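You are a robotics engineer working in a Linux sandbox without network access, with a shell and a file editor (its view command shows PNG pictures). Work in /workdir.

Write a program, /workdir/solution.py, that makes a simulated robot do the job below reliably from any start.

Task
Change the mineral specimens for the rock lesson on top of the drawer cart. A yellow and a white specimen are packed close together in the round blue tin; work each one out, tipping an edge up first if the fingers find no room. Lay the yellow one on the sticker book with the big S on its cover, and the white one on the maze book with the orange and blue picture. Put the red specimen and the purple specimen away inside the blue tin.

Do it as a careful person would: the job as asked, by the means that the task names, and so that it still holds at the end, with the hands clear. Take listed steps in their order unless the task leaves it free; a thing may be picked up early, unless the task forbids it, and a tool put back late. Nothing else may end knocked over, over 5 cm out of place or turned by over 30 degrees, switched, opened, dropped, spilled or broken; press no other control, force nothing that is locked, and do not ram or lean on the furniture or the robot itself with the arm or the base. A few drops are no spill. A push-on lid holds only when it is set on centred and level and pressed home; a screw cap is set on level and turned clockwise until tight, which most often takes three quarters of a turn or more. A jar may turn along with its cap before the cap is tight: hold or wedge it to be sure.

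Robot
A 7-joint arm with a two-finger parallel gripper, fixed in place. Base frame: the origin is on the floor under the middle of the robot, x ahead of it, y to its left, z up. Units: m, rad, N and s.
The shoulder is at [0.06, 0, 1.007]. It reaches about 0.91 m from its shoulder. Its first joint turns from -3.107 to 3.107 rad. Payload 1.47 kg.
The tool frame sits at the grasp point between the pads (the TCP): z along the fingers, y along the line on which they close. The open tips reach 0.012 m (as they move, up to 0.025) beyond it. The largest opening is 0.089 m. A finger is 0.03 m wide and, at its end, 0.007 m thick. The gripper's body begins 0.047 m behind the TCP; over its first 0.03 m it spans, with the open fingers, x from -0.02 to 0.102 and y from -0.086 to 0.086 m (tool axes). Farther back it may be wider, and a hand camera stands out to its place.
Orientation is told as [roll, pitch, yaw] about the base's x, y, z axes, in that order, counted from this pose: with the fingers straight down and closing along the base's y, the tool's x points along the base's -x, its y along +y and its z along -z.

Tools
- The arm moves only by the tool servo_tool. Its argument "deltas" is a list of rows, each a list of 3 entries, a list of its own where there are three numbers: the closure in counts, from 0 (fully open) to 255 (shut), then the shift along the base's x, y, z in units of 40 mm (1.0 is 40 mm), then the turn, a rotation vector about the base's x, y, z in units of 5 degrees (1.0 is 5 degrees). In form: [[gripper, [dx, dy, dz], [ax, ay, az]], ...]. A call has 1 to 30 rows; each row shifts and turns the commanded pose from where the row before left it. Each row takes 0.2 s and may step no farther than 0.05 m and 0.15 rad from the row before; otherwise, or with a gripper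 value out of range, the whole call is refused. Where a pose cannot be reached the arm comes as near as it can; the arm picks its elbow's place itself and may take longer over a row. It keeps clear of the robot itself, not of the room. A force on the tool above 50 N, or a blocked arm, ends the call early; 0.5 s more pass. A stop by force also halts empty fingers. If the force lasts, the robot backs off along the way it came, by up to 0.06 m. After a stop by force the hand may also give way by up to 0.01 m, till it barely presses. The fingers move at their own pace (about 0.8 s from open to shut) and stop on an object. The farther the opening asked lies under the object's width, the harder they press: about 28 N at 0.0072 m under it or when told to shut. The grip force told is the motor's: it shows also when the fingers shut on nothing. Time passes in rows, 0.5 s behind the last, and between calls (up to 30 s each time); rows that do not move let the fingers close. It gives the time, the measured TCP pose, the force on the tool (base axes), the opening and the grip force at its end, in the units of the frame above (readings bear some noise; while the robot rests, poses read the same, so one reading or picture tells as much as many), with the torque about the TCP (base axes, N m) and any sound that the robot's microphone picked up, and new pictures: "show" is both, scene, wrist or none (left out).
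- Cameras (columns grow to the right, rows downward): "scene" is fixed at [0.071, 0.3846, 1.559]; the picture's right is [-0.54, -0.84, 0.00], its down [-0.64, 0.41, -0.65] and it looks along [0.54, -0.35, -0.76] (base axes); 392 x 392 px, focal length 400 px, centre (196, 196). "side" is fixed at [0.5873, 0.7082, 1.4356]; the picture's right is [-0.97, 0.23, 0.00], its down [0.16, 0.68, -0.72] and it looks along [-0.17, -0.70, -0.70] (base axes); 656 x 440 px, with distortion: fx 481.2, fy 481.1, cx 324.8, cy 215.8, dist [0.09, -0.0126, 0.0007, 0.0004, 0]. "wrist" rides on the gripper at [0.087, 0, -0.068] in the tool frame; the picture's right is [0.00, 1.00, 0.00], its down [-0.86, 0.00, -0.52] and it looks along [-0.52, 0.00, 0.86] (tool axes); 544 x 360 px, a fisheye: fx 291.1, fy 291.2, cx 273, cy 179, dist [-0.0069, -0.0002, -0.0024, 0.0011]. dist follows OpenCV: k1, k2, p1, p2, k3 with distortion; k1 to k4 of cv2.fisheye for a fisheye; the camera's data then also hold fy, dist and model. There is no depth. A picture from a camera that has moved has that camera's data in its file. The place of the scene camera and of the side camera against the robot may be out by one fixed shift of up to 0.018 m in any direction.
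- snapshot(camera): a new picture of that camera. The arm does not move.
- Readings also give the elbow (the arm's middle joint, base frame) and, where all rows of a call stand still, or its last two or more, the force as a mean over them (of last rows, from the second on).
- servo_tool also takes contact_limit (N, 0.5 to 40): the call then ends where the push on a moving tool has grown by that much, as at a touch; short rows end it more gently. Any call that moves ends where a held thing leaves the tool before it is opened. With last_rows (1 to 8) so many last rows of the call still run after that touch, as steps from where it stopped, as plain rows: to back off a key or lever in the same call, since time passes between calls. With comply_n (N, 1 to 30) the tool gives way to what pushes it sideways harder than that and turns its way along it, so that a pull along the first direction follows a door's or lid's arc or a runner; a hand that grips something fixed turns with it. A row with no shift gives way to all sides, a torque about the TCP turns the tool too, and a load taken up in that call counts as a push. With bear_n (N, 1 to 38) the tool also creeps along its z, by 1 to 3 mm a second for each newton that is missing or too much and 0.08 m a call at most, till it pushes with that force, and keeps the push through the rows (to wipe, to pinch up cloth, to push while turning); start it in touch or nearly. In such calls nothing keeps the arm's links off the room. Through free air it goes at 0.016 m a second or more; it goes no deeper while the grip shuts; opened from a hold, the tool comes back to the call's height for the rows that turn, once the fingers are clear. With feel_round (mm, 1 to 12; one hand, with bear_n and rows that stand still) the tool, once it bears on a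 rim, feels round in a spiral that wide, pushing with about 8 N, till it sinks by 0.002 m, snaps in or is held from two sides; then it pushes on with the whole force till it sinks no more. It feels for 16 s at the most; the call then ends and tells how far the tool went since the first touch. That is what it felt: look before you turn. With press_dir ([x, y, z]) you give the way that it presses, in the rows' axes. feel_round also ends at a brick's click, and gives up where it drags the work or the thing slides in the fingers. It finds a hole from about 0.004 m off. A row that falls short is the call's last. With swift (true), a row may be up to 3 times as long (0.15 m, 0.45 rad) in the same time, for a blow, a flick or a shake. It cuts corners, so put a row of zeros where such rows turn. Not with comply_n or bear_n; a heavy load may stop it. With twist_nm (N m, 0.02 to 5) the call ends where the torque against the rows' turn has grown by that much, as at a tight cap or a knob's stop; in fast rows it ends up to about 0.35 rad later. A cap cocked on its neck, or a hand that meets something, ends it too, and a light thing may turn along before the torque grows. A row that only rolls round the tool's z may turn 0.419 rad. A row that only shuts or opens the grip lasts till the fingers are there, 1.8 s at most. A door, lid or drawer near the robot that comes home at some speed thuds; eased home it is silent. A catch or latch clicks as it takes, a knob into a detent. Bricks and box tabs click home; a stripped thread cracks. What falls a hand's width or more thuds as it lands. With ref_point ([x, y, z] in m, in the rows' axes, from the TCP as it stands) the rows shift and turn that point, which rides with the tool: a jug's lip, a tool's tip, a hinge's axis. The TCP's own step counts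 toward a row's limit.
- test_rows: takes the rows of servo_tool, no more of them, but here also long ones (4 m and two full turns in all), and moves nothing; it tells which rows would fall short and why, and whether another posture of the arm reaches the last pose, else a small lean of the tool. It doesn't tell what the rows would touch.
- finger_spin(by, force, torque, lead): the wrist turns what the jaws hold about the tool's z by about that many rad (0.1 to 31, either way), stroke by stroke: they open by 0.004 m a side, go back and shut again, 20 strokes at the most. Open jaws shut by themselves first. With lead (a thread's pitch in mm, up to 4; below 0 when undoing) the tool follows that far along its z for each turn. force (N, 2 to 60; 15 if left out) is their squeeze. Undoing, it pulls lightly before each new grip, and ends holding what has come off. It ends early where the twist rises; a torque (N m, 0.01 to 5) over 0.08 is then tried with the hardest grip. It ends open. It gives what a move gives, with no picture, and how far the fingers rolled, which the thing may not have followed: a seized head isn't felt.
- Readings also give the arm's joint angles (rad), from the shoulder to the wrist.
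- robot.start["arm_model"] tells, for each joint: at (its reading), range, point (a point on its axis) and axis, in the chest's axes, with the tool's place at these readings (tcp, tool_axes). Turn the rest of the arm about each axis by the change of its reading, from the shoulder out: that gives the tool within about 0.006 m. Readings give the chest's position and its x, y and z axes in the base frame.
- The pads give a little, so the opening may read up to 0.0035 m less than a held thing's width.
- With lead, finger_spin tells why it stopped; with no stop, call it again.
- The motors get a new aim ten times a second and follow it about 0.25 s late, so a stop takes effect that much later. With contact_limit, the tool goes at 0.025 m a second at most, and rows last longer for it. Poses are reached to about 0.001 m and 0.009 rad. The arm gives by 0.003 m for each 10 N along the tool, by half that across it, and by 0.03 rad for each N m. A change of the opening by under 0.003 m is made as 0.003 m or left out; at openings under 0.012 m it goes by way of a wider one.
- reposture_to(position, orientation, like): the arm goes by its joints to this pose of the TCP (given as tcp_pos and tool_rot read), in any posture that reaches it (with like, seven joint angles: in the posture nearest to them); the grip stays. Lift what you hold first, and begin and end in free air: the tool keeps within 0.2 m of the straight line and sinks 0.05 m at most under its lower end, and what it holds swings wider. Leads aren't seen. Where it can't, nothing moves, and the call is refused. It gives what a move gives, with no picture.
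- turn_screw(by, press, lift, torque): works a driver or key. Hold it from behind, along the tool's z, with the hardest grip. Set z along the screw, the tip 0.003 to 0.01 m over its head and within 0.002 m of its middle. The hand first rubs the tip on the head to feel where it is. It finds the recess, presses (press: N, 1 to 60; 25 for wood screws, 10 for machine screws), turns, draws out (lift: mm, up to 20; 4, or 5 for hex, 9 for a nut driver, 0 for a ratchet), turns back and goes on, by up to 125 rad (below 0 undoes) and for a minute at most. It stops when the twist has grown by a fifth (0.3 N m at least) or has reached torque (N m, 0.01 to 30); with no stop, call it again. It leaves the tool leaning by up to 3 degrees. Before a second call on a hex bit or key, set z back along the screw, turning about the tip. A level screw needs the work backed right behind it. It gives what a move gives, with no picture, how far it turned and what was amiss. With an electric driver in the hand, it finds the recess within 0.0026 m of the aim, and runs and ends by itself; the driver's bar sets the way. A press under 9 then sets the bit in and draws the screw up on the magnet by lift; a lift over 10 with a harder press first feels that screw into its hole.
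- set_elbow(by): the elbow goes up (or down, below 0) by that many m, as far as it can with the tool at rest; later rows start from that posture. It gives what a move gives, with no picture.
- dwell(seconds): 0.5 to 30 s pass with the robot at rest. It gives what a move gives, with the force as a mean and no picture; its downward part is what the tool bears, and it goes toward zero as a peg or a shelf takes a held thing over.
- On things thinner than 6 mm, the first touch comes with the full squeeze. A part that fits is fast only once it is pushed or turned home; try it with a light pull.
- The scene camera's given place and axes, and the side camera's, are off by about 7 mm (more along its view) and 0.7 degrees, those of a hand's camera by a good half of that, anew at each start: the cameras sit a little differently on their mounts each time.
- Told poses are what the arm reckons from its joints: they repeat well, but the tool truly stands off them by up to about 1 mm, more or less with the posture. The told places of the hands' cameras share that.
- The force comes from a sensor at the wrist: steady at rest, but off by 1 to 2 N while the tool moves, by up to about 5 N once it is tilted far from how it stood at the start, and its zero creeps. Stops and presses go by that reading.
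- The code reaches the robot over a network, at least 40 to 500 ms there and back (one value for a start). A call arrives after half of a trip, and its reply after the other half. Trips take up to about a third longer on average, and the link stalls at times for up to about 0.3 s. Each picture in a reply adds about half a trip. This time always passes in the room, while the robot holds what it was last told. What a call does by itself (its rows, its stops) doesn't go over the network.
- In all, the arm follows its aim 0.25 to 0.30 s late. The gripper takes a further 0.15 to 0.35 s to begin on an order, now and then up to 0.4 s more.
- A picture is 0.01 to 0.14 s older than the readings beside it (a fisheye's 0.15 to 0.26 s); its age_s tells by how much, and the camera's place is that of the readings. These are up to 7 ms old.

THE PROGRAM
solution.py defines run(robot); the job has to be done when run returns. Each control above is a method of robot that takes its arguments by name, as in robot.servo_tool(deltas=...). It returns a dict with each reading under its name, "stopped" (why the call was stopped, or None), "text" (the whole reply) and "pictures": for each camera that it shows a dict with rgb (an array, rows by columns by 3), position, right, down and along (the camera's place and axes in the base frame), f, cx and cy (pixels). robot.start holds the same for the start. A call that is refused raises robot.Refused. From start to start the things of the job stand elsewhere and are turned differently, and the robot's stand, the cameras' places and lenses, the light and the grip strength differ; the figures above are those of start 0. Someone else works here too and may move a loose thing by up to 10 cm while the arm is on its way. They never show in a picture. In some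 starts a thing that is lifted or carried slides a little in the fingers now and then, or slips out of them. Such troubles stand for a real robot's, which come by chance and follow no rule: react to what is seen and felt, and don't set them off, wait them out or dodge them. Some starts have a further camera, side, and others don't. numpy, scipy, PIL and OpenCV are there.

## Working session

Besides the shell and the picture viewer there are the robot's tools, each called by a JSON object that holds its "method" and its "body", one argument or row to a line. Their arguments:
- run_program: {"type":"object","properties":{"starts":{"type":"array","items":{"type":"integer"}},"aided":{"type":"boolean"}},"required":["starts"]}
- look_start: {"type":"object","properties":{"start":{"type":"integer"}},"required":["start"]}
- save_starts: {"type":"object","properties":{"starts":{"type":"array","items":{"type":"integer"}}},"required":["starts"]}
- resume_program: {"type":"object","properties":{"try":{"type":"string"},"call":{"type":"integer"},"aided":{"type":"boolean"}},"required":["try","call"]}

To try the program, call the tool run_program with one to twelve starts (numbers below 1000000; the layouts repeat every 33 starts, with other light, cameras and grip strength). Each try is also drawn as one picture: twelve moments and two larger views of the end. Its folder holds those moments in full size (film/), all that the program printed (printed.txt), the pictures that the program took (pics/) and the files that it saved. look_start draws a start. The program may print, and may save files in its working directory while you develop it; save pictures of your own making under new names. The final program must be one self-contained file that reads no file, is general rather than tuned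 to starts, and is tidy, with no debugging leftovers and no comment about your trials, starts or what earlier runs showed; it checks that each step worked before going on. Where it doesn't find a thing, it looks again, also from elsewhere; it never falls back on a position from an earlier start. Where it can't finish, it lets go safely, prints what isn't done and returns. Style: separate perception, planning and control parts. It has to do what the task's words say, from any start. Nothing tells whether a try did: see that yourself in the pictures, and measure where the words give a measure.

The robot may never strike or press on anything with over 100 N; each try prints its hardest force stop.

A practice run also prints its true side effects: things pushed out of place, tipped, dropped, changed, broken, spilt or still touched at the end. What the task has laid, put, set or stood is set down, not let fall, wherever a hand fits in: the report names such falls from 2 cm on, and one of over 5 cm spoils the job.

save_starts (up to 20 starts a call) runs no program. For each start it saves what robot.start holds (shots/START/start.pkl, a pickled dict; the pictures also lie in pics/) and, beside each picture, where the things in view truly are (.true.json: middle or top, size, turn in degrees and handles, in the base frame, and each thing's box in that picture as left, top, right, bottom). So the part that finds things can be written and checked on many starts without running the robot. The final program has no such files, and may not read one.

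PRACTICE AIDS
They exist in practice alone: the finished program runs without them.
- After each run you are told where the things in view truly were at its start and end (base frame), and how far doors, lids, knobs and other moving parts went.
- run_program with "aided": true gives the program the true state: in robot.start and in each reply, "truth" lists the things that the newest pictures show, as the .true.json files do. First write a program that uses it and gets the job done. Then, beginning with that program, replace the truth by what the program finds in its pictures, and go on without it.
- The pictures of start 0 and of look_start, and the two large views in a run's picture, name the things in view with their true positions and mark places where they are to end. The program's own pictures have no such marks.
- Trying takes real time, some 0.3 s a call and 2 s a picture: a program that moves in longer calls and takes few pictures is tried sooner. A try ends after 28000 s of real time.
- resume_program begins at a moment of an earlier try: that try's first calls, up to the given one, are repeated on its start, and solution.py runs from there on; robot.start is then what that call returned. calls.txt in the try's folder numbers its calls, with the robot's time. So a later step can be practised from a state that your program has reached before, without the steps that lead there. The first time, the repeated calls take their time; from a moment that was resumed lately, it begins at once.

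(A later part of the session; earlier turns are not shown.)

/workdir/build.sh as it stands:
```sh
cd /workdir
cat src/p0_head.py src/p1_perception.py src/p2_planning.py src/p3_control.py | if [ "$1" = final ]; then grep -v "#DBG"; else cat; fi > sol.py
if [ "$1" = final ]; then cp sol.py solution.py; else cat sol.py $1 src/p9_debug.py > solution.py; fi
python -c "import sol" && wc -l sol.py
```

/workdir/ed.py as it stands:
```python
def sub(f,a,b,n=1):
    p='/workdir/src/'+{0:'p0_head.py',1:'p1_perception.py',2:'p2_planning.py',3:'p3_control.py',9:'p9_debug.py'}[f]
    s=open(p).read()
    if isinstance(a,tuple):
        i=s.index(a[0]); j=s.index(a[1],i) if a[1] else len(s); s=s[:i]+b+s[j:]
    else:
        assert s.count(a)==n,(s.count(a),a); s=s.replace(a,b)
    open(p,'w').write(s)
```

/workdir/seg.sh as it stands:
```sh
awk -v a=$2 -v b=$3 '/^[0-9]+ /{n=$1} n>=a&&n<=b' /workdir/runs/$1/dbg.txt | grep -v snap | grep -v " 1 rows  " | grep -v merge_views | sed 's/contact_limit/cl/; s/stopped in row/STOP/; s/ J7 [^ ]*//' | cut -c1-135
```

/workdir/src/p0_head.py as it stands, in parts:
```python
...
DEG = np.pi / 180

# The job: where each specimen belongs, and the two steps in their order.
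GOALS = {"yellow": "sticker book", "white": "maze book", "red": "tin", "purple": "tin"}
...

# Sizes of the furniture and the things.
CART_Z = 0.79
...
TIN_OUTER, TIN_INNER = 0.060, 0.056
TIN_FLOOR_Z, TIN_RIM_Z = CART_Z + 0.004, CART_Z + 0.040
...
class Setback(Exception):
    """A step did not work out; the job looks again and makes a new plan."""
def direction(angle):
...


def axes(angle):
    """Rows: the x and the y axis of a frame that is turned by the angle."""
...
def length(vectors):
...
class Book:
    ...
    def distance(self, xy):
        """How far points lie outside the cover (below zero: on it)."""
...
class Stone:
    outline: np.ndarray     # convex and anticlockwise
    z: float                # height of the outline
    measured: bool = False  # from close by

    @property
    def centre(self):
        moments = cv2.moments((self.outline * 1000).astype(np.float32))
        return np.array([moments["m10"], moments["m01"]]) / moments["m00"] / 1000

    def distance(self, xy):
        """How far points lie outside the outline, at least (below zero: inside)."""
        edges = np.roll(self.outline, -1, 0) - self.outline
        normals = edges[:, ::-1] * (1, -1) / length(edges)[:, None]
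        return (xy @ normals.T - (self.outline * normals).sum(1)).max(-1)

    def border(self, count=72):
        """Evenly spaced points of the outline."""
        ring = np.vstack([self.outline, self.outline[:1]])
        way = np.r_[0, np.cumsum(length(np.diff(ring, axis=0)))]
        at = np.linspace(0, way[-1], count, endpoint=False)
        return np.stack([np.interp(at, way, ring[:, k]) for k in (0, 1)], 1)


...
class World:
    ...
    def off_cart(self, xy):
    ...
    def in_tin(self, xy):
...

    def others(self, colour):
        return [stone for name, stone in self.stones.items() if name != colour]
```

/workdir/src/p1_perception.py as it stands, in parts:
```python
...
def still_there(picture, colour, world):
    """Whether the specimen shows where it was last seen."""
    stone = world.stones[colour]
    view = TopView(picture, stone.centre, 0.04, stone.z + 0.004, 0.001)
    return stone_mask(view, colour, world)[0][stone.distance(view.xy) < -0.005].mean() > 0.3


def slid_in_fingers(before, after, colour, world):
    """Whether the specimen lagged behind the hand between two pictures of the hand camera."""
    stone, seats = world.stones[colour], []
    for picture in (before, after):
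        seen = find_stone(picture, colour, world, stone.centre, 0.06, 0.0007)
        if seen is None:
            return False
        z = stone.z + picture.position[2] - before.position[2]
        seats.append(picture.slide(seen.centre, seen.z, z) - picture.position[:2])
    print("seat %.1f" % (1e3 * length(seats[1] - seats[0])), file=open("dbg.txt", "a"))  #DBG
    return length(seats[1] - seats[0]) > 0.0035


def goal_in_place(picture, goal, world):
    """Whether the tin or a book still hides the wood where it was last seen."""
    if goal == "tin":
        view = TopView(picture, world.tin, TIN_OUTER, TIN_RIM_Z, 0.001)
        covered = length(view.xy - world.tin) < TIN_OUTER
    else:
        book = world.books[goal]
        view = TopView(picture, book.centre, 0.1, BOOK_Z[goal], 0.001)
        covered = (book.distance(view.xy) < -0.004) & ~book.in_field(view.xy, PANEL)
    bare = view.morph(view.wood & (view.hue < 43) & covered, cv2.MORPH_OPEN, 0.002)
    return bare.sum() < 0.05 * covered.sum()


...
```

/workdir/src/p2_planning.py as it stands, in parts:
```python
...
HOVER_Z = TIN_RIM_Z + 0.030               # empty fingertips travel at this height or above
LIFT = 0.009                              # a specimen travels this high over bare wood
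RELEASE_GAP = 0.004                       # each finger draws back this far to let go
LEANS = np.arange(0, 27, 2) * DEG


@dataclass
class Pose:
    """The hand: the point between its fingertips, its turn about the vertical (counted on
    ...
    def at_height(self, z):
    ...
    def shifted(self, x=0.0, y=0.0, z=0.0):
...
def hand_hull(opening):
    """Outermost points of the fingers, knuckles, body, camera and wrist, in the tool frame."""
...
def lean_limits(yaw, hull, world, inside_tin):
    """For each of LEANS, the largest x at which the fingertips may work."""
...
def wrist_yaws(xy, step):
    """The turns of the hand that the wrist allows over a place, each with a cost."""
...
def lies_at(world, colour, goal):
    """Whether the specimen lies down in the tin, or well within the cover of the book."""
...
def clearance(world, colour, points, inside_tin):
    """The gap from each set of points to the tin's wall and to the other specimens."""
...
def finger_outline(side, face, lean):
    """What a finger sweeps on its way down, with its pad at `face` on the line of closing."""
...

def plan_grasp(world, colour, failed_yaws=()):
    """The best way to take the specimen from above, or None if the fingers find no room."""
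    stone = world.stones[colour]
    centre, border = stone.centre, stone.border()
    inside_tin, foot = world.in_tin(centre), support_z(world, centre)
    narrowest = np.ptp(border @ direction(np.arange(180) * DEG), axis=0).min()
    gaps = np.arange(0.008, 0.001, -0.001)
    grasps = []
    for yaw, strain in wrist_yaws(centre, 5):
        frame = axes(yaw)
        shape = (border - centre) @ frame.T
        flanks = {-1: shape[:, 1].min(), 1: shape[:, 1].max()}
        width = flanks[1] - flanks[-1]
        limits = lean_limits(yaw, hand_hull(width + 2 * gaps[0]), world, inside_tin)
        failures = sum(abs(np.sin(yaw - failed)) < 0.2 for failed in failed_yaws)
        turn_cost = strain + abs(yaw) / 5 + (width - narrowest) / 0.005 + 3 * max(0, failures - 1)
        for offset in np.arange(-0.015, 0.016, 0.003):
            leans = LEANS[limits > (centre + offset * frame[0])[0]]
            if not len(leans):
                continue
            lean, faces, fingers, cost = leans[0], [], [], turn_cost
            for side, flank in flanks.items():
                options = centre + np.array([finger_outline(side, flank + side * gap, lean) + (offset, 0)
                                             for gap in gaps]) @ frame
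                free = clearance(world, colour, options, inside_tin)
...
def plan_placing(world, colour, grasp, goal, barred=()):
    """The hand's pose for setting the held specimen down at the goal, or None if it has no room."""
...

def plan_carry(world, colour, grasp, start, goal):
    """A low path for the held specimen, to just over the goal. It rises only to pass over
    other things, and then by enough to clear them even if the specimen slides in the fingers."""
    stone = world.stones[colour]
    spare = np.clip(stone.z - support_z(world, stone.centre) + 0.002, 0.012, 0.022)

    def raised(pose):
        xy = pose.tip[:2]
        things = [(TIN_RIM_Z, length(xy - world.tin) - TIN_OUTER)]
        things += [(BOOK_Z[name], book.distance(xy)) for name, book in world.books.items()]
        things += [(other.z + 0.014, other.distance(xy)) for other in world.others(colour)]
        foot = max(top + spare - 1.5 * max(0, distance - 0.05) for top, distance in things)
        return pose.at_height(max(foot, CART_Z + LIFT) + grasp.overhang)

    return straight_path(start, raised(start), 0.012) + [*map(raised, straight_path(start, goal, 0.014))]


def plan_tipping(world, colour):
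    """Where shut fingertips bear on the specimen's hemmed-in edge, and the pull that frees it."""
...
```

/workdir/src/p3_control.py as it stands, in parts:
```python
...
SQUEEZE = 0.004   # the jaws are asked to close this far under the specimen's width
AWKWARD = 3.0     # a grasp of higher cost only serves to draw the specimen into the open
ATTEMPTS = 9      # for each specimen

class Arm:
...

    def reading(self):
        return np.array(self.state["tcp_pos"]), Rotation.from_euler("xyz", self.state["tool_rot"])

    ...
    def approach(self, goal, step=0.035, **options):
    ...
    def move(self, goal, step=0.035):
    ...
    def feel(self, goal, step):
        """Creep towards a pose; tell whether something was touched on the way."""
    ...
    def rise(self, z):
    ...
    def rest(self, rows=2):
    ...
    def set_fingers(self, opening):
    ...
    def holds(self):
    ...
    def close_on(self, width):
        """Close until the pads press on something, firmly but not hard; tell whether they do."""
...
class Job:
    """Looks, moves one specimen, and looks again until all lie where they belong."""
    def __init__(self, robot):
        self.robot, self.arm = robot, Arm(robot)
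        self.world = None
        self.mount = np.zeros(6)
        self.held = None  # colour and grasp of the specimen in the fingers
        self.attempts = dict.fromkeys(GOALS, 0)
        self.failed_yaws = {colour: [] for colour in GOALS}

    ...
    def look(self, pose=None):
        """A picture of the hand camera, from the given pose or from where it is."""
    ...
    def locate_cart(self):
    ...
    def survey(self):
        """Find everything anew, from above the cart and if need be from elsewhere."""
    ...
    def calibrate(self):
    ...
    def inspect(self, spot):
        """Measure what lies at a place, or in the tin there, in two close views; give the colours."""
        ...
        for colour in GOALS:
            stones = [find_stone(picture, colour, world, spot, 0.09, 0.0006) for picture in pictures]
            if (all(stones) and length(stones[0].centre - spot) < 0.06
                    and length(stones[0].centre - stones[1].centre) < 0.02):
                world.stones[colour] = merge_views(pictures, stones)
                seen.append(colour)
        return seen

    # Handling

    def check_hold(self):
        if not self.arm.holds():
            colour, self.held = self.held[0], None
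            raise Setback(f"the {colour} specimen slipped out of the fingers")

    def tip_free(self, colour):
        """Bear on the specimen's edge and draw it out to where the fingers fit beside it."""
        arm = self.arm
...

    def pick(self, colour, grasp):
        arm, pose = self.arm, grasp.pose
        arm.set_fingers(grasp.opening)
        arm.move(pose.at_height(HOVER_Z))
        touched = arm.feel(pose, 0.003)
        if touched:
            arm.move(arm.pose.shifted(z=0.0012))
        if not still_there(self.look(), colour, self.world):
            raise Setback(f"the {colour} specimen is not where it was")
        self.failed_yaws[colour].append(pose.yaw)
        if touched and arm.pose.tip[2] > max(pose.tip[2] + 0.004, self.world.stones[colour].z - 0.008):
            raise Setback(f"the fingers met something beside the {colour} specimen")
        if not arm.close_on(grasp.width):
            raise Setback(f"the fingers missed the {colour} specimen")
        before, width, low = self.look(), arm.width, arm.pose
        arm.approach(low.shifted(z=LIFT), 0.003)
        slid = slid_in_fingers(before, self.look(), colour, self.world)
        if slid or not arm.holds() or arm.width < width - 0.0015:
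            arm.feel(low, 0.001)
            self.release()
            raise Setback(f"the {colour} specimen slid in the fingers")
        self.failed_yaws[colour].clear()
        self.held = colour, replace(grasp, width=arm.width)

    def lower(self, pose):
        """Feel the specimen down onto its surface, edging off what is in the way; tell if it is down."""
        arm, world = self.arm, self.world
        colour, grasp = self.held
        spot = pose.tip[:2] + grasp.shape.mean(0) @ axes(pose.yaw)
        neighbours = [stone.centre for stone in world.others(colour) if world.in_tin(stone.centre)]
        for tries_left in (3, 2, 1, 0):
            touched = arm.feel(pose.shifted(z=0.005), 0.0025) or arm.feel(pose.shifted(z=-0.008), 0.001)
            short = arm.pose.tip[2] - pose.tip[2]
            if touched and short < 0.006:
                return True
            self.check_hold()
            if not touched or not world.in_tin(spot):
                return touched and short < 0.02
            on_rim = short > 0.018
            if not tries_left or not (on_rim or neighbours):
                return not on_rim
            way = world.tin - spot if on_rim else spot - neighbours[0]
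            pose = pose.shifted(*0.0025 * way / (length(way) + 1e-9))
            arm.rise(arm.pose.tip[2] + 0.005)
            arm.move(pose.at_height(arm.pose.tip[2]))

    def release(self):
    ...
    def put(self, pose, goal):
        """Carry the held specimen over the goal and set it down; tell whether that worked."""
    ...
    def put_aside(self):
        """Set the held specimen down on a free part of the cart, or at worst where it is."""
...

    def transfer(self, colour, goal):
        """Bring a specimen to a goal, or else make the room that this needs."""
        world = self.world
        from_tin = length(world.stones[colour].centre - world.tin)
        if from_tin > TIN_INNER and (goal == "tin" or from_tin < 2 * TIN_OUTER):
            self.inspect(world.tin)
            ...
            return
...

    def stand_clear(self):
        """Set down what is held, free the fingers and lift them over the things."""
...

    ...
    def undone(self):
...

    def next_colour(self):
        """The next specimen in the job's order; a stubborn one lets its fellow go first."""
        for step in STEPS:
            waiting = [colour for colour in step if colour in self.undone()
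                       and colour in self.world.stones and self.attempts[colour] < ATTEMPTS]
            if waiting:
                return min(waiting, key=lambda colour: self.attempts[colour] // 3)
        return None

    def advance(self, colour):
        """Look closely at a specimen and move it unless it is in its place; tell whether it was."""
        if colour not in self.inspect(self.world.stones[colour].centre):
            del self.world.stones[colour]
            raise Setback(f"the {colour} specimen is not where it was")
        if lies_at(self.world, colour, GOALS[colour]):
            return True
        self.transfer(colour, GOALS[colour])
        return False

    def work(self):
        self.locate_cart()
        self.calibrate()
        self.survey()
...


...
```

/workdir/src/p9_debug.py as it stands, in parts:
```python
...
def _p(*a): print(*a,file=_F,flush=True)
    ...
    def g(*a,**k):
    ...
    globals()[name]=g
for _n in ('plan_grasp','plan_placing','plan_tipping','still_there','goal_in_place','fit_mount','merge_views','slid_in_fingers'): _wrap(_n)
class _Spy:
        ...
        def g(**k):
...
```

```bash
cd /workdir && cp -r src src_011 && cat > e1.py <<'E'
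from ed import sub
sub(0,('# The job: where each','# Sizes of'),'''# The job: where each specimen belongs, in the order of the work.
GOALS = {"yellow": "sticker book", "white": "maze book", "red": "tin", "purple": "tin"}

''')
sub(1,('def slid_in_fingers','def goal_in_place'),'')
sub(2,'LEANS = np.arange(0, 27, 2) * DEG\n','LEANS = np.arange(0, 27, 2) * DEG\nAWKWARD = 3.0                             # a grasp of higher cost only serves to gain room\nHOPELESS = 7.0                            # a grasp of higher cost is not tried\n')
sub(2,('def plan_grasp','    stone = world.stones[colour]\n    centre, border'),'''def plan_grasp(world, colour, failures=()):
    """The best way to take the specimen from above, or None if the fingers find no room.
    `failures` lists turns of the hand that did not hold it, each with a cost."""
''')
sub(2,('        failures = sum(abs','        for offset in'),'''        distrust = sum(cost * max(0, 1 - 4 * np.sin(yaw - failed) ** 2) for failed, cost in failures)
        turn_cost = strain + abs(yaw) / 5 + (width - narrowest) / 0.005 + distrust
''')
sub(2,'def plan_carry(','''def is_sound(grasp):
    return grasp is not None and grasp.cost <= AWKWARD


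def in_the_way(world, colour, grasp):
    """Another specimen that hems this one in or takes up its place, or None."""
    goal, border = GOALS[colour], world.stones[colour].border()
    others = [name for name in world.stones if name != colour]
    if not is_sound(grasp):
        culprits = (name for name in others if world.stones[name].distance(border).min() < 0.02
                    and not lies_at(world, name, GOALS[name]) and is_sound(plan_grasp(world, name)))
    elif plan_placing(world, colour, grasp, goal):
        return None
    else:
        culprits = (name for name in others if plan_placing(world.without(name), colour, grasp, goal))
    return next(culprits, None)


def plan_carry(''')
sub(0,('    def others(self',''),'''    def without(self, colour):
        return replace(self, stones={name: stone for name, stone in self.stones.items() if name != colour})

    def others(self, colour):
        return self.without(colour).stones.values()
''')
sub(3,'AWKWARD = 3.0     # a grasp of higher cost only serves to draw the specimen into the open\n','')
sub(3,'self.failed_yaws = {colour: [] for colour in GOALS}','self.failures = {colour: [] for colour in GOALS}')
sub(3,'    def reading(self):','''    @property
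    def height(self):
        return self.state["tcp_pos"][2]

    def reading(self):''')
sub(3,('    def pick(self','    def lower(self'),'''    def pick(self, colour, grasp):
        arm, pose = self.arm, grasp.pose

        def failure(cost, what):
            self.failures[colour].append((pose.yaw, cost))
            return Setback(f"the fingers {what} the {colour} specimen")

        arm.set_fingers(grasp.opening)
        arm.move(pose.at_height(HOVER_Z))
        touched = arm.feel(pose, 0.003)
        if touched:
            arm.move(arm.pose.shifted(z=0.0012))
        if not still_there(self.look(), colour, self.world):
            raise Setback(f"the {colour} specimen is not where it was")
        if touched and arm.pose.tip[2] > max(pose.tip[2] + 0.004, self.world.stones[colour].z - 0.008):
            raise failure(3, "met something beside")
        height = arm.height
        if not arm.close_on(grasp.width):
            raise failure(3, "missed")
        if arm.height > height + 0.0013:
            raise failure(4, "rode up a sloping flank of")
        width, low = arm.width, arm.pose
        arm.approach(low.shifted(z=LIFT), 0.003)
        if not arm.holds() or arm.width < width - 0.0015:
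            if arm.holds():
                arm.feel(low, 0.001)
            raise failure(1, "lost")
        self.failures[colour].clear()
        self.held = colour, replace(grasp, width=arm.width)

''')
sub(3,('    def transfer(self','    def stand_clear'),'''    def transfer(self, colour, grasp, goal):
        """Bring a specimen to a goal, or at least to where it can be taken better."""
        world = self.world
        stone = world.stones[colour]
        stone.measured = False
        if grasp is None or grasp.cost > HOPELESS:
            self.tip_free(colour)
            return
        direct = is_sound(grasp) or world.in_tin(stone.centre) or self.attempts[colour] == ATTEMPTS - 1
        self.pick(colour, grasp)
        pose = direct and plan_placing(world, *self.held, goal)
        if not (pose and self.put(pose, goal)):
            self.put_aside()

''')
sub(3,('    def next_colour','    def work(self'),'''    def next_colour(self):
        return next((colour for colour in self.undone()
                     if colour in self.world.stones and self.attempts[colour] < ATTEMPTS), None)

    def advance(self, colour):
        """Look closely at a specimen and move it unless it is in its place; tell whether it was."""
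        world, goal = self.world, GOALS[colour]
        self.measure(colour)
        if lies_at(world, colour, goal):
            return True
        from_tin = length(world.stones[colour].centre - world.tin)
        if from_tin > TIN_INNER and (goal == "tin" or from_tin < 2 * TIN_OUTER):
            self.inspect(world.tin)
        grasp = plan_grasp(world, colour, self.failures[colour])
        if other := in_the_way(world, colour, grasp):
            self.measure(other)
            colour, goal = other, goal if GOALS[other] == goal else "cart"
            grasp = plan_grasp(world, colour, self.failures[colour])
        self.transfer(colour, grasp, goal)
        return False

''')
sub(3,'    # Handling\n','''    def measure(self, colour):
        if colour not in self.inspect(self.world.stones[colour].centre):
            del self.world.stones[colour]
            raise Setback(f"the {colour} specimen is not where it was")

    # Handling
''')
sub(9,",'slid_in_fingers'",",'in_the_way'")
E
python e1.py && cat > hook1.py <<'E'


def _arrange(job,colour,dyaw,push):
    """centre the stone in the tin, turned, and push it against the wall"""
    w,arm=job.world,job.arm
    job.measure(colour); g=plan_grasp(w,colour); job.pick(colour,g)
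    y=g.pose.yaw; p=Pose(np.r_[w.tin-g.shape.mean(0)@axes(y),arm.pose.tip[2]],y,g.pose.lean); arm.move(p,0.01)
    y+=dyaw*DEG; p=Pose(np.r_[w.tin-g.shape.mean(0)@axes(y),arm.pose.tip[2]],y,0.0); arm.move(p,0.01)
    arm.feel(p.at_height(CART_Z),0.001); job.release()
    d=direction(push*DEG); o=(g.shape-g.shape.mean(0))@axes(y); a=o@d
    yaw=((push+90)%180-180)*DEG
    if yaw<-135*DEG: yaw+=np.pi
    arm.set_fingers(0.0); q=Pose(np.r_[w.tin+d*(a.min()-0.016),TIN_FLOOR_Z+0.004],yaw)
    arm.move(q.at_height(HOVER_Z)); arm.feel(q,0.003)
    arm.approach(q.shifted(*d*(0.009+0.055-a.max())),0.003); arm.approach(arm.pose.shifted(*-d*0.004)); arm.rise(HOVER_Z)
def _work(self):
    self.locate_cart(); self.calibrate(); self.survey()
    self.advance('yellow'); self.survey()
    _arrange(self,'white',0,90)
    _p('MOUNT',list(self.mount),list(self.world.cart))
    self.survey(); self.measure('white'); plan_grasp(self.world,'white')
    for k in range(2):
        self.tip_free('white')
        self.survey(); self.measure('white'); g=plan_grasp(self.world,'white')
        if is_sound(g): break
Job.work=_work
E
sh build.sh hook1.py
```

```text
1151 sol.py
```

{"method": "run_program", "body": {
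  "starts": [18],
  "aided": true
}}

```text
start 18: the program ran to its end; ended at 172 s after 103 calls; force stops 0; side effects: none; picture: runs/012_start18/film.png
truly, at the start (base frame, m): pyrite specimen middle [0.573, 0.174, 0.805], turned 180.0 degrees; sticker book middle [0.424, 0.244, 0.793], turned 57.0 degrees; quartz specimen middle [0.624, 0.175, 0.808], turned 180.0 degrees; puzzle book middle [0.593, -0.021, 0.792], turned -56.0 degrees; jasper specimen middle [0.601, 0.289, 0.801], turned 98.0 degrees; notions tin middle [0.6, 0.174, 0.81], turned 180.0 degrees; amethyst specimen middle [0.458, 0.006, 0.803], turned 166.0 degrees
truly, at the end (base frame, m): pyrite specimen middle [0.421, 0.248, 0.807], turned 180.0 degrees; sticker book middle [0.424, 0.244, 0.793], turned 57.0 degrees; quartz specimen middle [0.586, 0.195, 0.809], turned 174.0 degrees; puzzle book middle [0.593, -0.021, 0.792], turned -56.0 degrees; jasper specimen middle [0.601, 0.289, 0.801], turned 98.0 degrees; notions tin middle [0.593, 0.179, 0.81], turned -177.0 degrees; amethyst specimen middle [0.458, 0.006, 0.803], turned 166.0 degrees; cart crayon drawer middle [0.508, 0.115, 0.704], slid to 0.0 (shut 0.0, open 0.23); cart pencil drawer middle [0.508, 0.115, 0.619], slid to 0.0 (shut 0.0, open 0.23); coloured pencil middle [0.504, -0.019, 0.61], turned -1.0 degrees; coloured pencil middle [0.497, 0.247, 0.61], turned 2.0 degrees; cart marker drawer middle [0.508, 0.115, 0.535], slid to 0.0 (shut 0.0, open 0.23); felt pen middle [0.491, -0.033, 0.529], turned 1.0 degrees; felt pen middle [0.522, 0.262, 0.529], turned -2.0 degrees; cart letter drawer middle [0.508, 0.115, 0.45], slid to 0.0 (shut 0.0, open 0.23); pencil box middle [0.598, -0.34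, 0.829], turned -90.0 degrees
truly, parts that move: cart crayon drawer slides from 0 (shut) to 230 (open) mm: 0 at the start, 0 to 0 on the way, 0 at the end; cart pencil drawer slides from 0 (shut) to 230 (open) mm: 0 at the start, 0 to 0 on the way, 0 at the end; cart marker drawer slides from 0 (shut) to 230 (open) mm: 0 at the start, 0 to 0 on the way, 0 at the end; copier power key slides from 0 (shut) to 3 (open) mm: -0 at the start, -0 to -0 on the way, -0 at the end; cart letter drawer slides from 0 (shut) to 230 (open) mm: 0 at the start, 0 to 0 on the way, 0 at the end
Not done: the yellow specimen is not at the sticker book.
Not done: the white specimen is not at the maze book.
Not done: the red specimen is not at the tin.
Not done: the purple specimen is not at the tin.
```

```bash
cd /workdir && grep MOUNT runs/012_start18/dbg.txt; sh seg.sh 012_start18 60 103 | grep -v "g 0 0.0888"
```

```text
MOUNT [np.float64(-0.0020512511231210837), np.float64(4.1144851807617684e-05), np.float64(-0.0034311873800326738), np.float64(-0.00010299535832077321), np.float64(0.0014624127106749952), np.float64(-0.0001961850943501669)] [np.float64(0.523), np.float64(0.115)]
60 t 95.5 6 rows  [0.6004, 0.1753, 0.8841] [0 0 5] g 131 0.0431 0.1 [0.0, 0.4, -0.1] 
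61 t 97.3 2 rows  [0.6005, 0.1754, 0.8839] [0 0 5] g 255 0.0 20.8 [0.1, 0.4, -0.3] 
63 t 103.2 21 rows {'cl': 3.5} [0.6003, 0.1413, 0.8204] [0 0 0] g 255 0.0 20.3 [0.0, 0.2, -0.1] 
64 t 107.1 16 rows  [0.6007, 0.1881, 0.8214] [0 0 0] g 255 0.0 20.3 [-0.2, -0.1, 0.0] 
      truth quartz [0.603, 0.218, 0.808] 178.0 0
      truth notions [0.601, 0.181, 0.81] -179.0 0
66 t 109.8 6 rows  [0.6, 0.1838, 0.8828] [0 0 0] g 255 0.0 20.7 [-0.2, 0.2, -0.2] 
MOUNT [np.float64(-0.0020512511231210837), np.float64(4.1144851807617684e-05), np.float64(-0.0034311873800326738), np.float64(-0.000102
  * plan_grasp ['white'] -> Grasp(Pose([0.6012 0.2017 0.796 ] yaw -90 lean 0) open 0.0610 w 0.0520 cost 10.92) 0.3s
  * plan_tipping ['white'] -> Pose([0.6029 0.2167 0.8055] yaw -75 lean 0) [-0.0052 -0.0193] 0.0s
76 t 123.7 2 rows  [0.5989, 0.1043, 0.8807] [  0  25 -90] g 221 0.012 0.1 [-0.1, 0.5, -0.3] 
77 t 125.3 4 rows  [0.6022, 0.2175, 0.8825] [  0   0 -75] g 221 0.012 0.0 [-0.2, 0.7, 0.0] 
78 t 131.3 26 rows {'cl': 3.5} [0.6024, 0.2172, 0.8473] [  0   0 -75] g 221 0.012 0.3 [0.2, 0.4, 0.6] STOP 26: the force on the tool ch
      truth notions [0.601, 0.182, 0.81] -179.0 0
79 t 133.9 10 rows {'bear_n': 4} [0.5988, 0.1997, 0.8468] [  0   0 -75] g 221 0.0123 0.3 [0.5, 1.7, 4.2] 
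      truth quartz [0.598, 0.207, 0.811] -179.0 31
      truth notions [0.594, 0.179, 0.81] -178.0 0
80 t 135.4 4 rows  [0.5971, 0.1983, 0.8809] [  0   0 -75] g 221 0.012 0.1 [-0.2, 0.2, -0.2] 
      truth quartz [0.595, 0.216, 0.808] 177.0 0
  * plan_grasp ['white'] -> Grasp(Pose([0.594  0.2002 0.796 ] yaw -90 lean 0) open 0.0615 w 0.0525 cost 11.60) 0.4s
  * plan_tipping ['white'] -> Pose([0.5951 0.2152 0.805 ] yaw -75 lean 0) [-0.   -0.02] 0.0s
90 t 149.5 2 rows  [0.59, 0.1016, 0.8786] [ -1  25 -90] g 221 0.012 0.1 [0.0, 0.4, -0.3] 
91 t 151.0 4 rows  [0.5941, 0.2128, 0.8799] [  0   0 -75] g 221 0.012 0.0 [0.0, -0.1, 0.0] 
92 t 156.7 26 rows {'cl': 3.5} [0.5936, 0.2138, 0.8476] [  0   0 -75] g 221 0.012 0.1 [0.2, 0.5, 0.7] STOP 25: the force on the tool ch
      truth quartz [0.595, 0.216, 0.808] 176.0 0
93 t 159.4 10 rows {'bear_n': 4} [0.5945, 0.1961, 0.8481] [  0   0 -75] g 221 0.012 0.1 [0.1, 2.1, 5.2] 
      truth quartz [0.596, 0.206, 0.811] 180.0 36
      truth notions [0.593, 0.179, 0.81] -177.0 0
94 t 160.6 3 rows  [0.5936, 0.1934, 0.8809] [ -1   0 -75] g 221 0.012 0.0 [0.0, 0.0, 0.1] 
      truth quartz [0.586, 0.195, 0.809] 174.0 64
  * plan_grasp ['white'] -> Grasp(Pose([0.5881 0.1921 0.796 ] yaw -45 lean 0) open 0.0542 w 0.0392 cost 0.89) 0.4s
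```

```bash
cd /workdir && cat > e2.py <<'E'
from ed import sub
sub(2,('def plan_tipping',''),'''def plan_tipping(world, colour):
    """Where the fingertips bear on a hemmed-in specimen, and the pull that tips it into the open."""
    stone = world.stones[colour]
    centre, inside_tin = stone.centre, world.in_tin(stone.centre)
    pulls = np.vstack([reach * direction(np.arange(0, 360, 15) * DEG).T for reach in (0.018, 0.034)])
    moved = stone.border() + pulls[:, None] / 2  # it rolls, and so goes half as far as the fingers
    room = np.minimum(clearance(world, colour, moved, inside_tin), -world.off_cart(moved).max(-1))
    pull, hull = pulls[room.argmax()], hand_hull(TIPPING_OPENING)
    options = []
    for yaw, strain in wrist_yaws(centre, 15):
        askew = abs(direction(yaw) @ pull[::-1] * 0 + np.sin(yaw - np.arctan2(pull[1], pull[0])))
        for outward in (0.006, 0.003, 0.0, -0.004):
            spot = centre - outward * pull / length(pull)
            for lean in LEANS[lean_limits(yaw, hull, world, inside_tin) > spot[0]][:1]:
                fingers = np.vstack([finger_outline(side, side * TIPPING_OPENING / 2, lean) for side in (-1, 1)])
                if abs(length(spot + fingers @ axes(yaw) - world.tin) - TIN_INNER - 0.002).min() > 0.004:
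                    options.append((strain + abs(yaw) / 5 + 3 * lean + askew - outward / 0.004,
                                    Pose(np.r_[spot, stone.z - 0.004], yaw, lean)))
    if not options:
        raise Setback(f"no finger reaches the {colour} specimen")
    return min(options, key=lambda option: option[0])[1], pull
'''.replace("direction(yaw) @ pull[::-1] * 0 + ",""))
sub(2,'LEANS = np.arange','TIPPING_OPENING = 0.012\nLEANS = np.arange')
sub(3,'arm.set_fingers(0.012)','arm.set_fingers(TIPPING_OPENING)')
sub(3,'[(np.r_[pull, 0] / 10, np.zeros(3))] * 10, bear_n=4','[(np.r_[pull, 0] / 25, np.zeros(3))] * 25, bear_n=3')
E
python e2.py && sed -n '1,/arm.approach(q.shifted/p' hook1.py > hook0.py && cp hook0.py hook1.py && cat >> hook1.py <<'E'
def _free(self,c):
    self.survey(); self.measure(c); plan_grasp(self.world,c)
    for k in range(3):
        self.tip_free(c)
        self.survey(); self.measure(c); g=plan_grasp(self.world,c)
        if is_sound(g): break
    return g
def _work(self):
    self.locate_cart(); self.calibrate(); self.survey()
    self.measure('yellow'); self.transfer('yellow',plan_grasp(self.world,'yellow'),'cart'); self.survey()
    for c,dy,push in (('white',-90,0),('yellow',-90,180),('red',0,-90),('purple',-40,45)):
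        if c!='white':
            self.measure(c); self.inspect(self.world.tin); self.transfer(c,plan_grasp(self.world,c),'tin'); self.survey()
        _arrange(self,c,dy,push)
        g=_free(self,c)
        self.transfer(c,g,GOALS[c] if 'book' in GOALS[c] else 'cart'); self.survey()
Job.work=_work
E
sh build.sh hook1.py
```

```text
1153 sol.py
```

{"method": "run_program", "body": {
  "starts": [18,2],
  "aided": true
}}

```text
start 18: the program ran to its end; ended at 178 s after 98 calls; force stops 0; side effects: none; picture: runs/013_start18/film.png
truly, at the start (base frame, m): pyrite specimen middle [0.573, 0.174, 0.805], turned 180.0 degrees; sticker book middle [0.424, 0.244, 0.793], turned 57.0 degrees; quartz specimen middle [0.624, 0.175, 0.808], turned 180.0 degrees; puzzle book middle [0.593, -0.021, 0.792], turned -56.0 degrees; jasper specimen middle [0.601, 0.289, 0.801], turned 98.0 degrees; notions tin middle [0.6, 0.174, 0.81], turned 180.0 degrees; amethyst specimen middle [0.458, 0.006, 0.803], turned 166.0 degrees
truly, at the end (base frame, m): pyrite specimen middle [0.501, 0.117, 0.801], turned 180.0 degrees; sticker book middle [0.424, 0.244, 0.793], turned 57.0 degrees; quartz specimen middle [0.619, 0.187, 0.809], turned 90.0 degrees; puzzle book middle [0.593, -0.021, 0.792], turned -56.0 degrees; jasper specimen middle [0.601, 0.289, 0.801], turned 98.0 degrees; notions tin middle [0.613, 0.171, 0.81], turned -180.0 degrees; amethyst specimen middle [0.458, 0.006, 0.803], turned 166.0 degrees; cart crayon drawer middle [0.508, 0.115, 0.704], slid to 0.0 (shut 0.0, open 0.23); cart pencil drawer middle [0.508, 0.115, 0.619], slid to 0.0 (shut 0.0, open 0.23); coloured pencil middle [0.497, 0.247, 0.61], turned 2.0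 degrees; coloured pencil middle [0.504, -0.019, 0.61], turned -1.0 degrees; cart marker drawer middle [0.508, 0.115, 0.535], slid to 0.0 (shut 0.0, open 0.23); felt pen middle [0.522, 0.262, 0.529], turned -2.0 degrees; felt pen middle [0.491, -0.033, 0.529], turned 1.0 degrees; letter tile middle [0.549, 0.238, 0.443], turned -30.0 degrees; letter tile middle [0.584, 0.264, 0.443], turned -68.0 degrees
truly, parts that move: cart crayon drawer slides from 0 (shut) to 230 (open) mm: 0 at the start, 0 to 0 on the way, 0 at the end; cart pencil drawer slides from 0 (shut) to 230 (open) mm: 0 at the start, 0 to 0 on the way, 0 at the end; cart marker drawer slides from 0 (shut) to 230 (open) mm: 0 at the start, 0 to 0 on the way, 0 at the end; copier power key slides from 0 (shut) to 3 (open) mm: -0 at the start, -0 to -0 on the way, -0 at the end; cart letter drawer slides from 0 (shut) to 230 (open) mm: 0 at the start, 0 to 0 on the way, 0 at the end
Stopped: the fingers rode up a sloping flank of the white specimen.
Not done: the yellow specimen is not at the sticker book.
Not done: the white specimen is not at the maze book.
Not done: the red specimen is not at the tin.
Not done: the purple specimen is not at the tin.

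start 2: the program ran to its end; ended at 512 s after 276 calls; force stops 0; side effects: none; picture: runs/013_start2/film.png
truly, at the start (base frame, m): pyrite specimen middle [0.601, 0.171, 0.805], turned 180.0 degrees; sticker book middle [0.465, 0.331, 0.793], turned -172.0 degrees; quartz specimen middle [0.653, 0.172, 0.808], turned -180.0 degrees; puzzle book middle [0.484, 0.105, 0.792], turned -96.0 degrees; jasper specimen middle [0.675, 0.33, 0.801], turned -105.0 degrees; notions tin middle [0.629, 0.17, 0.81], turned 180.0 degrees; amethyst specimen middle [0.486, -0.007, 0.803], turned -9.0 degrees
truly, at the end (base frame, m): pyrite specimen middle [0.463, 0.332, 0.807], turned 145.0 degrees; sticker book middle [0.465, 0.331, 0.793], turned -172.0 degrees; quartz specimen middle [0.487, 0.105, 0.809], turned 84.0 degrees; puzzle book middle [0.484, 0.105, 0.792], turned -96.0 degrees; jasper specimen middle [0.628, 0.182, 0.805], turned -36.0 degrees; notions tin middle [0.602, 0.185, 0.81], turned -176.0 degrees; amethyst specimen middle [0.486, -0.007, 0.803], turned -9.0 degrees; cart crayon drawer middle [0.558, 0.165, 0.704], slid to 0.0 (shut 0.0, open 0.23); cart pencil drawer middle [0.558, 0.165, 0.619], slid to 0.0 (shut 0.0, open 0.23); coloured pencil middle [0.559, 0.323, 0.61], turned 0.0 degrees; cart marker drawer middle [0.558, 0.165, 0.535], slid to 0.0 (shut 0.0, open 0.23); felt pen middle [0.572, 0.312, 0.529], turned -2.0 degrees; cart letter drawer middle [0.558, 0.165, 0.45], slid to 0.0 (shut 0.0, open 0.23)
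truly, parts that move: cart crayon drawer slides from 0 (shut) to 230 (open) mm: 0 at the start, 0 to 0 on the way, 0 at the end; cart pencil drawer slides from 0 (shut) to 230 (open) mm: 0 at the start, 0 to 0 on the way, 0 at the end; cart marker drawer slides from 0 (shut) to 230 (open) mm: 0 at the start, 0 to 0 on the way, 0 at the end; cart letter drawer slides from 0 (shut) to 230 (open) mm: 0 at the start, 0 to 0 on the way, 0 at the end
Stopped: the fingers lost the red specimen.
Not done: the yellow specimen is not at the sticker book.
Not done: the white specimen is not at the maze book.
Not done: the purple specimen is not at the tin.
```

```bash
cd /workdir && sh seg.sh 013_start18 66 103 | grep -v "g 0 0.0888"; echo; grep -n -A9 -B1 plan_tipping runs/013_start2/dbg.txt | grep -v "g 0 0.0888" | grep -E "plan_|truth|bear" | cut -c1-120; python rep.py 013
```

```text
  * plan_grasp ['white'] -> Grasp(Pose([0.6229 0.1746 0.797 ] yaw 0 lean 4) open 0.0620 w 0.0520 cost 11.06) 0.2s
  * plan_tipping ['white'] -> Pose([0.6379 0.1732 0.8065] yaw -15 lean 8) [-0.0328  0.0088] 0.0s
74 t 127.0 2 rows  [0.6029, 0.0959, 0.8811] [  0  25 -90] g 221 0.012 0.1 [-0.5, 0.3, -0.3] 
75 t 129.9 11 rows  [0.6352, 0.1739, 0.883] [  0  -8 -15] g 221 0.012 0.1 [-0.1, 0.2, -0.4] 
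76 t 135.8 26 rows {'cl': 3.5} [0.6351, 0.174, 0.8485] [  0  -8 -15] g 221 0.012 0.0 [-0.3, 0.2, 0.6] STOP 26: the force on the tool ch
      truth quartz [0.641, 0.174, 0.808] 89.0 2
77 t 141.5 25 rows {'bear_n': 3} [0.6036, 0.1843, 0.8463] [  0  -8 -15] g 221 0.012 0.1 [0.2, 0.0, 5.2] 
      truth quartz [0.623, 0.183, 0.812] 95.0 46
      truth notions [0.602, 0.178, 0.81] -180.0 0
78 t 142.9 4 rows  [0.6029, 0.1826, 0.8815] [  0  -8 -15] g 221 0.012 0.1 [0.1, 0.2, -0.6] 
      truth quartz [0.614, 0.189, 0.809] 91.0 64
  * plan_grasp ['white'] -> Grasp(Pose([0.6135 0.1895 0.7965] yaw -305 lean 2) open 0.0551 w 0.0391 cost 1.53) 0.3s
88 t 156.6 2 rows  [0.6007, 0.1008, 0.8794] [  0  25 -90] g 97 0.0549 0.1 [-0.4, 0.1, -0.1] 
89 t 162.4 26 rows  [0.6093, 0.1791, 0.8809] [ 0  2 84] g 97 0.0549 0.0 [0.3, 0.5, 0.0] 
90 t 163.9 4 rows  [0.612, 0.1884, 0.8814] [ 0 -2 55] g 97 0.0549 0.1 [0.4, 0.4, -0.2] 
91 t 169.0 22 rows {'cl': 3.5} [0.6119, 0.1881, 0.817] [ 0 -2 55] g 97 0.0549 0.0 [-0.4, 0.2, 0.1] 
  * still_there ['white'] -> True 0.0s
94 t 171.7 2 rows  [0.6127, 0.1882, 0.8191] [ 0 -2 55] g 154 0.0381 18.4 [-1.4, 0.9, 3.1] 
      truth quartz [0.617, 0.19, 0.809] 88.0 64
      truth notions [0.609, 0.175, 0.81] -180.0 0
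95 t 173.2 2 rows  [0.6127, 0.1883, 0.8186] [ 0 -2 55] g 137 0.0409 0.1 [-0.6, 0.6, 2.6] 
      truth quartz [0.618, 0.189, 0.808] 88.0 64
      truth notions [0.61, 0.174, 0.81] -180.0 0
96 t 174.7 2 rows  [0.6125, 0.1875, 0.8191] [ 0 -2 55] g 157 0.0381 18.2 [-0.8, 0.1, 3.8] 
      truth quartz [0.616, 0.189, 0.808] 89.0 64
      truth notions [0.61, 0.173, 0.81] -180.0 0
97 t 176.2 2 rows  [0.6126, 0.1871, 0.8181] [ 0 -2 55] g 123 0.0456 0.0 [-0.1, 0.3, 2.4] 
      truth quartz [0.619, 0.187, 0.808] 89.0 64
      truth notions [0.613, 0.171, 0.81] -180.0 0
98 t 178.0 6 rows  [0.6123, 0.1872, 0.8807] [ 0 -2 55] g 123 0.0459 0.1 [-0.2, 0.2, -0.1] 
      truth quartz [0.619, 0.187, 0.809] 90.0 64

106-  * plan_grasp ['white'] -> Grasp(Pose([0.6526 0.17   0.796 ] yaw 0 lean 0) open 0.0621 w 0.0521 cost 9.99) 0.3s
107:  * plan_tipping ['white'] -> Pose([0.6706 0.1682 0.808 ] yaw 0 lean 4) [-0.034  0.   ] 0.0s
111-      truth quartz [0.672, 0.17, 0.808] 90.0 0
112-79 t 148.6 25 rows {'bear_n': 3} [0.6348, 0.1683, 0.845] [ 0 -4  0] g 221 0.0116 0.1 [1.3, -0.5, 3.6] J7 -2.934 
113-      truth quartz [0.654, 0.174, 0.812] 96.0 37
114-      truth notions [0.63, 0.174, 0.81] 180.0 0
116-      truth quartz [0.668, 0.177, 0.808] 91.0 0
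128-  * plan_grasp ['white'] -> Grasp(Pose([0.6481 0.1766 0.796 ] yaw 5 lean 0) open 0.0614 w 0.0514 cost 9.86) 0.3s
129:  * plan_tipping ['white'] -> Pose([0.6663 0.175  0.8095] yaw 0 lean 4) [-0.034  0.   ] 0.0s
133-      truth quartz [0.668, 0.177, 0.808] 92.0 1
134-93 t 179.2 25 rows {'bear_n': 3} [0.6298, 0.1754, 0.8446] [ 0 -4  0] g 221 0.0125 0.1 [1.7, -0.5, 3.5] J7 -2.883 
135-      truth quartz [0.645, 0.181, 0.811] 95.0 31
136-      truth notions [0.616, 0.181, 0.81] 179.0 0
138-      truth quartz [0.654, 0.185, 0.808] 90.0 0
150-  * plan_grasp ['white'] -> Grasp(Pose([0.6348 0.1825 0.796 ] yaw 5 lean 0) open 0.0614 w 0.0514 cost 11.47) 0.3s
151:  * plan_tipping ['white'] -> Pose([0.6498 0.1832 0.808 ] yaw 0 lean 0) [-0.034  0.   ] 0.0s
155-      truth quartz [0.654, 0.184, 0.808] 90.0 0
156-107 t 211.2 25 rows {'bear_n': 3} [0.615, 0.1828, 0.8452] [0 0 0] g 221 0.0116 0.2 [2.1, -0.1, 3.7] J7 -2.836 
157-      truth quartz [0.628, 0.186, 0.811] 93.0 31
158-      truth notions [0.613, 0.185, 0.81] 180.0 0
160-      truth quartz [0.639, 0.19, 0.808] 89.0 0
290-  * plan_grasp ['yellow'] -> Grasp(Pose([0.5853 0.1781 0.796 ] yaw 20 lean 0) open 0.0596 w 0.0446 cost 4.61) 0.4s
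291:  * plan_tipping ['yellow'] -> Pose([0.567  0.1768 0.8045] yaw 0 lean 0) [0.034 0.   ] 0.0s
296-      truth pyrite [0.572, 0.18, 0.805] 155.0 3
297-204 t 391.1 25 rows {'bear_n': 3} [0.6007, 0.1777, 0.8387] [0 0 0] g 221 0.012 0.2 [-1.2, 0.7, 3.3] J7 -2.349 
298-      truth pyrite [0.601, 0.179, 0.807] 151.0 24
300-      truth pyrite [0.595, 0.181, 0.805] 152.0 0
2 | y -10/0 w32 c0.7 P:cart | w 5/0 w35 c0.2 stop@58 z0.8206 | w 0/0 w52 c10.0 TIP stop@78 z0.8474 | w 5/0 w51 c9.9 TIP stop@92 z0.847 | w 5/0 w51 c11.5 TIP stop@106 z0.8468 | w 15/0 w51 c6.8 | y -10/0 w34 c0.1 | y 30/0 w32 c1.1 stop@182 z0.8205 | y 20/0 w45 c4.6 TIP stop@203 z0.8402 | y -45/0 w31 c0.2 | r -65/8 w39 c1.3 | r -10/0 w34 c0.8 SLIP@275 jas from [0.628, 0.182, 0.805] to [0.628, 0.182, 0.805]
18 | y -10/0 w32 c0.7 P:cart | w 5/4 w35 c0.6 stop@56 z0.8222 | w 0/4 w52 c11.1 TIP stop@76 z0.8485 | w -305/2 w39 c1.5
```

```bash
cd /workdir && cat > t15.py <<'E'
import sys,glob,re,numpy as np
from sol import *
O=[];B=[];H=[]
for d in sorted(sum((glob.glob(f'runs/{r}_start*') for r in sys.argv[1:]),[])):
    L=open(d+'/dbg.txt').read().splitlines()
    for i,l in enumerate(L):
        if m:=re.search(r', (1\.1[78]\d*)\] \[.*g 0 ',l):
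            if ' 1 rows' in l: O.append(float(m[1])*1e3-1180)
        if m:=re.search(r"plan_grasp .*Pose\(\[(.*?)\] yaw (\S+) lean (\d+)",l):
            p=Pose(np.array(m[1].split(),float),float(m[2])*DEG,float(m[3])*DEG)
            R=[k for k in L[i+1:i+9] if ' rows ' in k][:3]
            if len(R)==3 and 'contact' in R[2] and 'stopped' not in R[2] and 'plan_tip' not in L[i+1]:
                g=lambda k:np.array(eval(re.search(r'\[0\.\d+, \S+, \S+\]',k)[0]))
                B.append(g(R[2])-p.tcp); H.append(g(R[1])-p.at_height(HOVER_Z).tcp)
np.set_printoptions(precision=1,suppress=True)
q=[0,5,25,50,75,95,100]
print(np.percentile(O,q)); B=np.array(B)*1e3;H=np.array(H)*1e3
print(np.percentile(B,q,axis=0).T); print(np.percentile(H,q,axis=0).T); print(np.percentile(B-H,q,axis=0).T)
E
python t15.py 011; grep -h -m1 -i "text" start0/*.txt 2>/dev/null | head -3; sed -n 77,79p runs/013_start18/calls.txt | cut -c1-600
```

```text
[-0.6 -0.5 -0.2  0.1  0.3  1.   2.7]
[[-2.1 -1.9 -0.7 -0.1  0.1  0.8  1. ]
 [-1.9 -1.  -0.5 -0.1  0.2  0.8  1.1]
 [-1.6 -0.9 -0.5 -0.   0.4  1.   3.1]]
[[-11.7  -8.1  -2.1  -0.5   0.    0.6   1. ]
 [ -1.5  -1.4  -0.5  -0.1   0.5   1.    1.3]
 [ -0.8  -0.6  -0.1   0.3   0.7   1.5   3.6]]
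[[-0.9 -0.5 -0.2  0.2  0.7  7.6 11.6]
 [-1.3 -1.  -0.5 -0.1  0.2  0.8  1.1]
 [-1.9 -1.2 -0.6 -0.2  0.2  0.8  1.1]]
77 141.5 s servo_tool
78 142.9 s servo_tool
79 145.8 s servo_tool
```

```bash
cd /workdir && cat > e3.py <<'E'
from ed import sub
sub(3,'    def rows_to(self','''    def true_up(self):
        """At rest in free air: take up what touches have put between the aim and the hand."""
        position, rotation = self.reading()
        self.aim = (self.aim[0] + position) / 2, Rotation.concatenate([self.aim[1], rotation]).mean()

    def rows_to(self''')
sub(3,'''        self.arm.rest(1)
        picture =''','''        self.arm.rest(1)
        if pose:
            self.arm.true_up()
        picture =''')
sub(2,'HOPELESS = 7.0 ','HOPELESS = 14.0')
E
python e3.py; sh build.sh; sh seg.sh 013_start2 62 70 | cut -c1-90
```

```text
1160 sol.py
63 t 112.1 21 rows {'cl': 3.5} [0.5947, 0.1691, 0.8212] [  0   0 -90] g 255 0.0 22.5 [0.4,
64 t 116.0 16 rows  [0.6411, 0.1699, 0.8208] [  0   0 -90] g 255 0.0 22.2 [-0.5, 0.3, 0.3]
      truth quartz [0.672, 0.17, 0.808] 88.0 0
      truth notions [0.635, 0.17, 0.81] -180.0 0
66 t 118.7 6 rows  [0.6375, 0.1693, 0.8832] [  0   0 -90] g 255 0.0 22.8 [-0.1, 0.3, -0.6]
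67 t 122.0 13 rows  [0.4933, 0.1633, 1.178] [0 0 0] g 0 0.0888 0.2 [0.6, 0.5, -0.6] 
70 t 127.4 13 rows  [0.6298, 0.1183, 0.898] [  0   9 -90] g 0 0.0888 0.1 [-0.2, 0.3, -0.3]
```

{"method": "resume_program", "body": {
  "try": "012_start18",
  "call": 66,
  "aided": true
}}

```text
start 18: the program ran to its end; ended at 314 s after 133 calls; force stops 0; side effects: none; picture: runs/014_start18/film.png
truly, at the start (base frame, m): pyrite specimen middle [0.573, 0.174, 0.805], turned 180.0 degrees; sticker book middle [0.424, 0.244, 0.793], turned 57.0 degrees; quartz specimen middle [0.624, 0.175, 0.808], turned 180.0 degrees; puzzle book middle [0.593, -0.021, 0.792], turned -56.0 degrees; jasper specimen middle [0.601, 0.289, 0.801], turned 98.0 degrees; notions tin middle [0.6, 0.174, 0.81], turned 180.0 degrees; amethyst specimen middle [0.458, 0.006, 0.803], turned 166.0 degrees
truly, at the end (base frame, m): pyrite specimen middle [0.421, 0.248, 0.807], turned 180.0 degrees; sticker book middle [0.424, 0.244, 0.793], turned 57.0 degrees; quartz specimen middle [0.592, -0.018, 0.809], turned 177.0 degrees; puzzle book middle [0.593, -0.021, 0.792], turned -56.0 degrees; jasper specimen middle [0.627, 0.179, 0.805], turned 178.0 degrees; notions tin middle [0.6, 0.182, 0.81], turned -179.0 degrees; amethyst specimen middle [0.574, 0.19, 0.807], turned 165.0 degrees
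truly, parts that move: cart crayon drawer slides from 0 (shut) to 230 (open) mm: 0 at the start, 0 to 0 on the way, 0 at the end; cart pencil drawer slides from 0 (shut) to 230 (open) mm: 0 at the start, 0 to 0 on the way, 0 at the end; cart marker drawer slides from 0 (shut) to 230 (open) mm: 0 at the start, 0 to 0 on the way, 0 at the end; copier power key slides from 0 (shut) to 3 (open) mm: -0 at the start, -0 to -0 on the way, -0 at the end; cart letter drawer slides from 0 (shut) to 230 (open) mm: 0 at the start, 0 to 0 on the way, 0 at the end; copier copy key slides from 0 (shut) to 3 (open) mm: -0 at the start, -0 to -0 on the way, -0 at the end
All four specimens are in their places.
```

{"method": "resume_program", "body": {
  "try": "013_start2",
  "call": 66,
  "aided": true
}}

```text
start 2: the program ran to its end; ended at 379 s after 160 calls; force stops 0; side effects: none; picture: runs/015_start2/film.png
truly, at the start (base frame, m): pyrite specimen middle [0.601, 0.171, 0.805], turned 180.0 degrees; sticker book middle [0.465, 0.331, 0.793], turned -172.0 degrees; quartz specimen middle [0.653, 0.172, 0.808], turned -180.0 degrees; puzzle book middle [0.484, 0.105, 0.792], turned -96.0 degrees; jasper specimen middle [0.675, 0.33, 0.801], turned -105.0 degrees; notions tin middle [0.629, 0.17, 0.81], turned 180.0 degrees; amethyst specimen middle [0.486, -0.007, 0.803], turned -9.0 degrees
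truly, at the end (base frame, m): pyrite specimen middle [0.461, 0.332, 0.807], turned 179.0 degrees; sticker book middle [0.465, 0.331, 0.793], turned -172.0 degrees; quartz specimen middle [0.489, 0.106, 0.809], turned 88.0 degrees; puzzle book middle [0.484, 0.105, 0.792], turned -96.0 degrees; jasper specimen middle [0.663, 0.165, 0.805], turned -41.0 degrees; notions tin middle [0.635, 0.17, 0.81], turned 180.0 degrees; amethyst specimen middle [0.618, 0.158, 0.807], turned -30.0 degrees
truly, parts that move: cart crayon drawer slides from 0 (shut) to 230 (open) mm: 0 at the start, 0 to 0 on the way, 0 at the end; cart pencil drawer slides from 0 (shut) to 230 (open) mm: 0 at the start, 0 to 0 on the way, 0 at the end; cart marker drawer slides from 0 (shut) to 230 (open) mm: 0 at the start, 0 to 0 on the way, 0 at the end; cart letter drawer slides from 0 (shut) to 230 (open) mm: 0 at the start, 0 to 0 on the way, 0 at the end; copier copy key slides from 0 (shut) to 3 (open) mm: -0 at the start, -0 to -0 on the way, -0 at the end; copier power key slides from 0 (shut) to 3 (open) mm: -0 at the start, -0 to -0 on the way, -0 at the end
All four specimens are in their places.
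```

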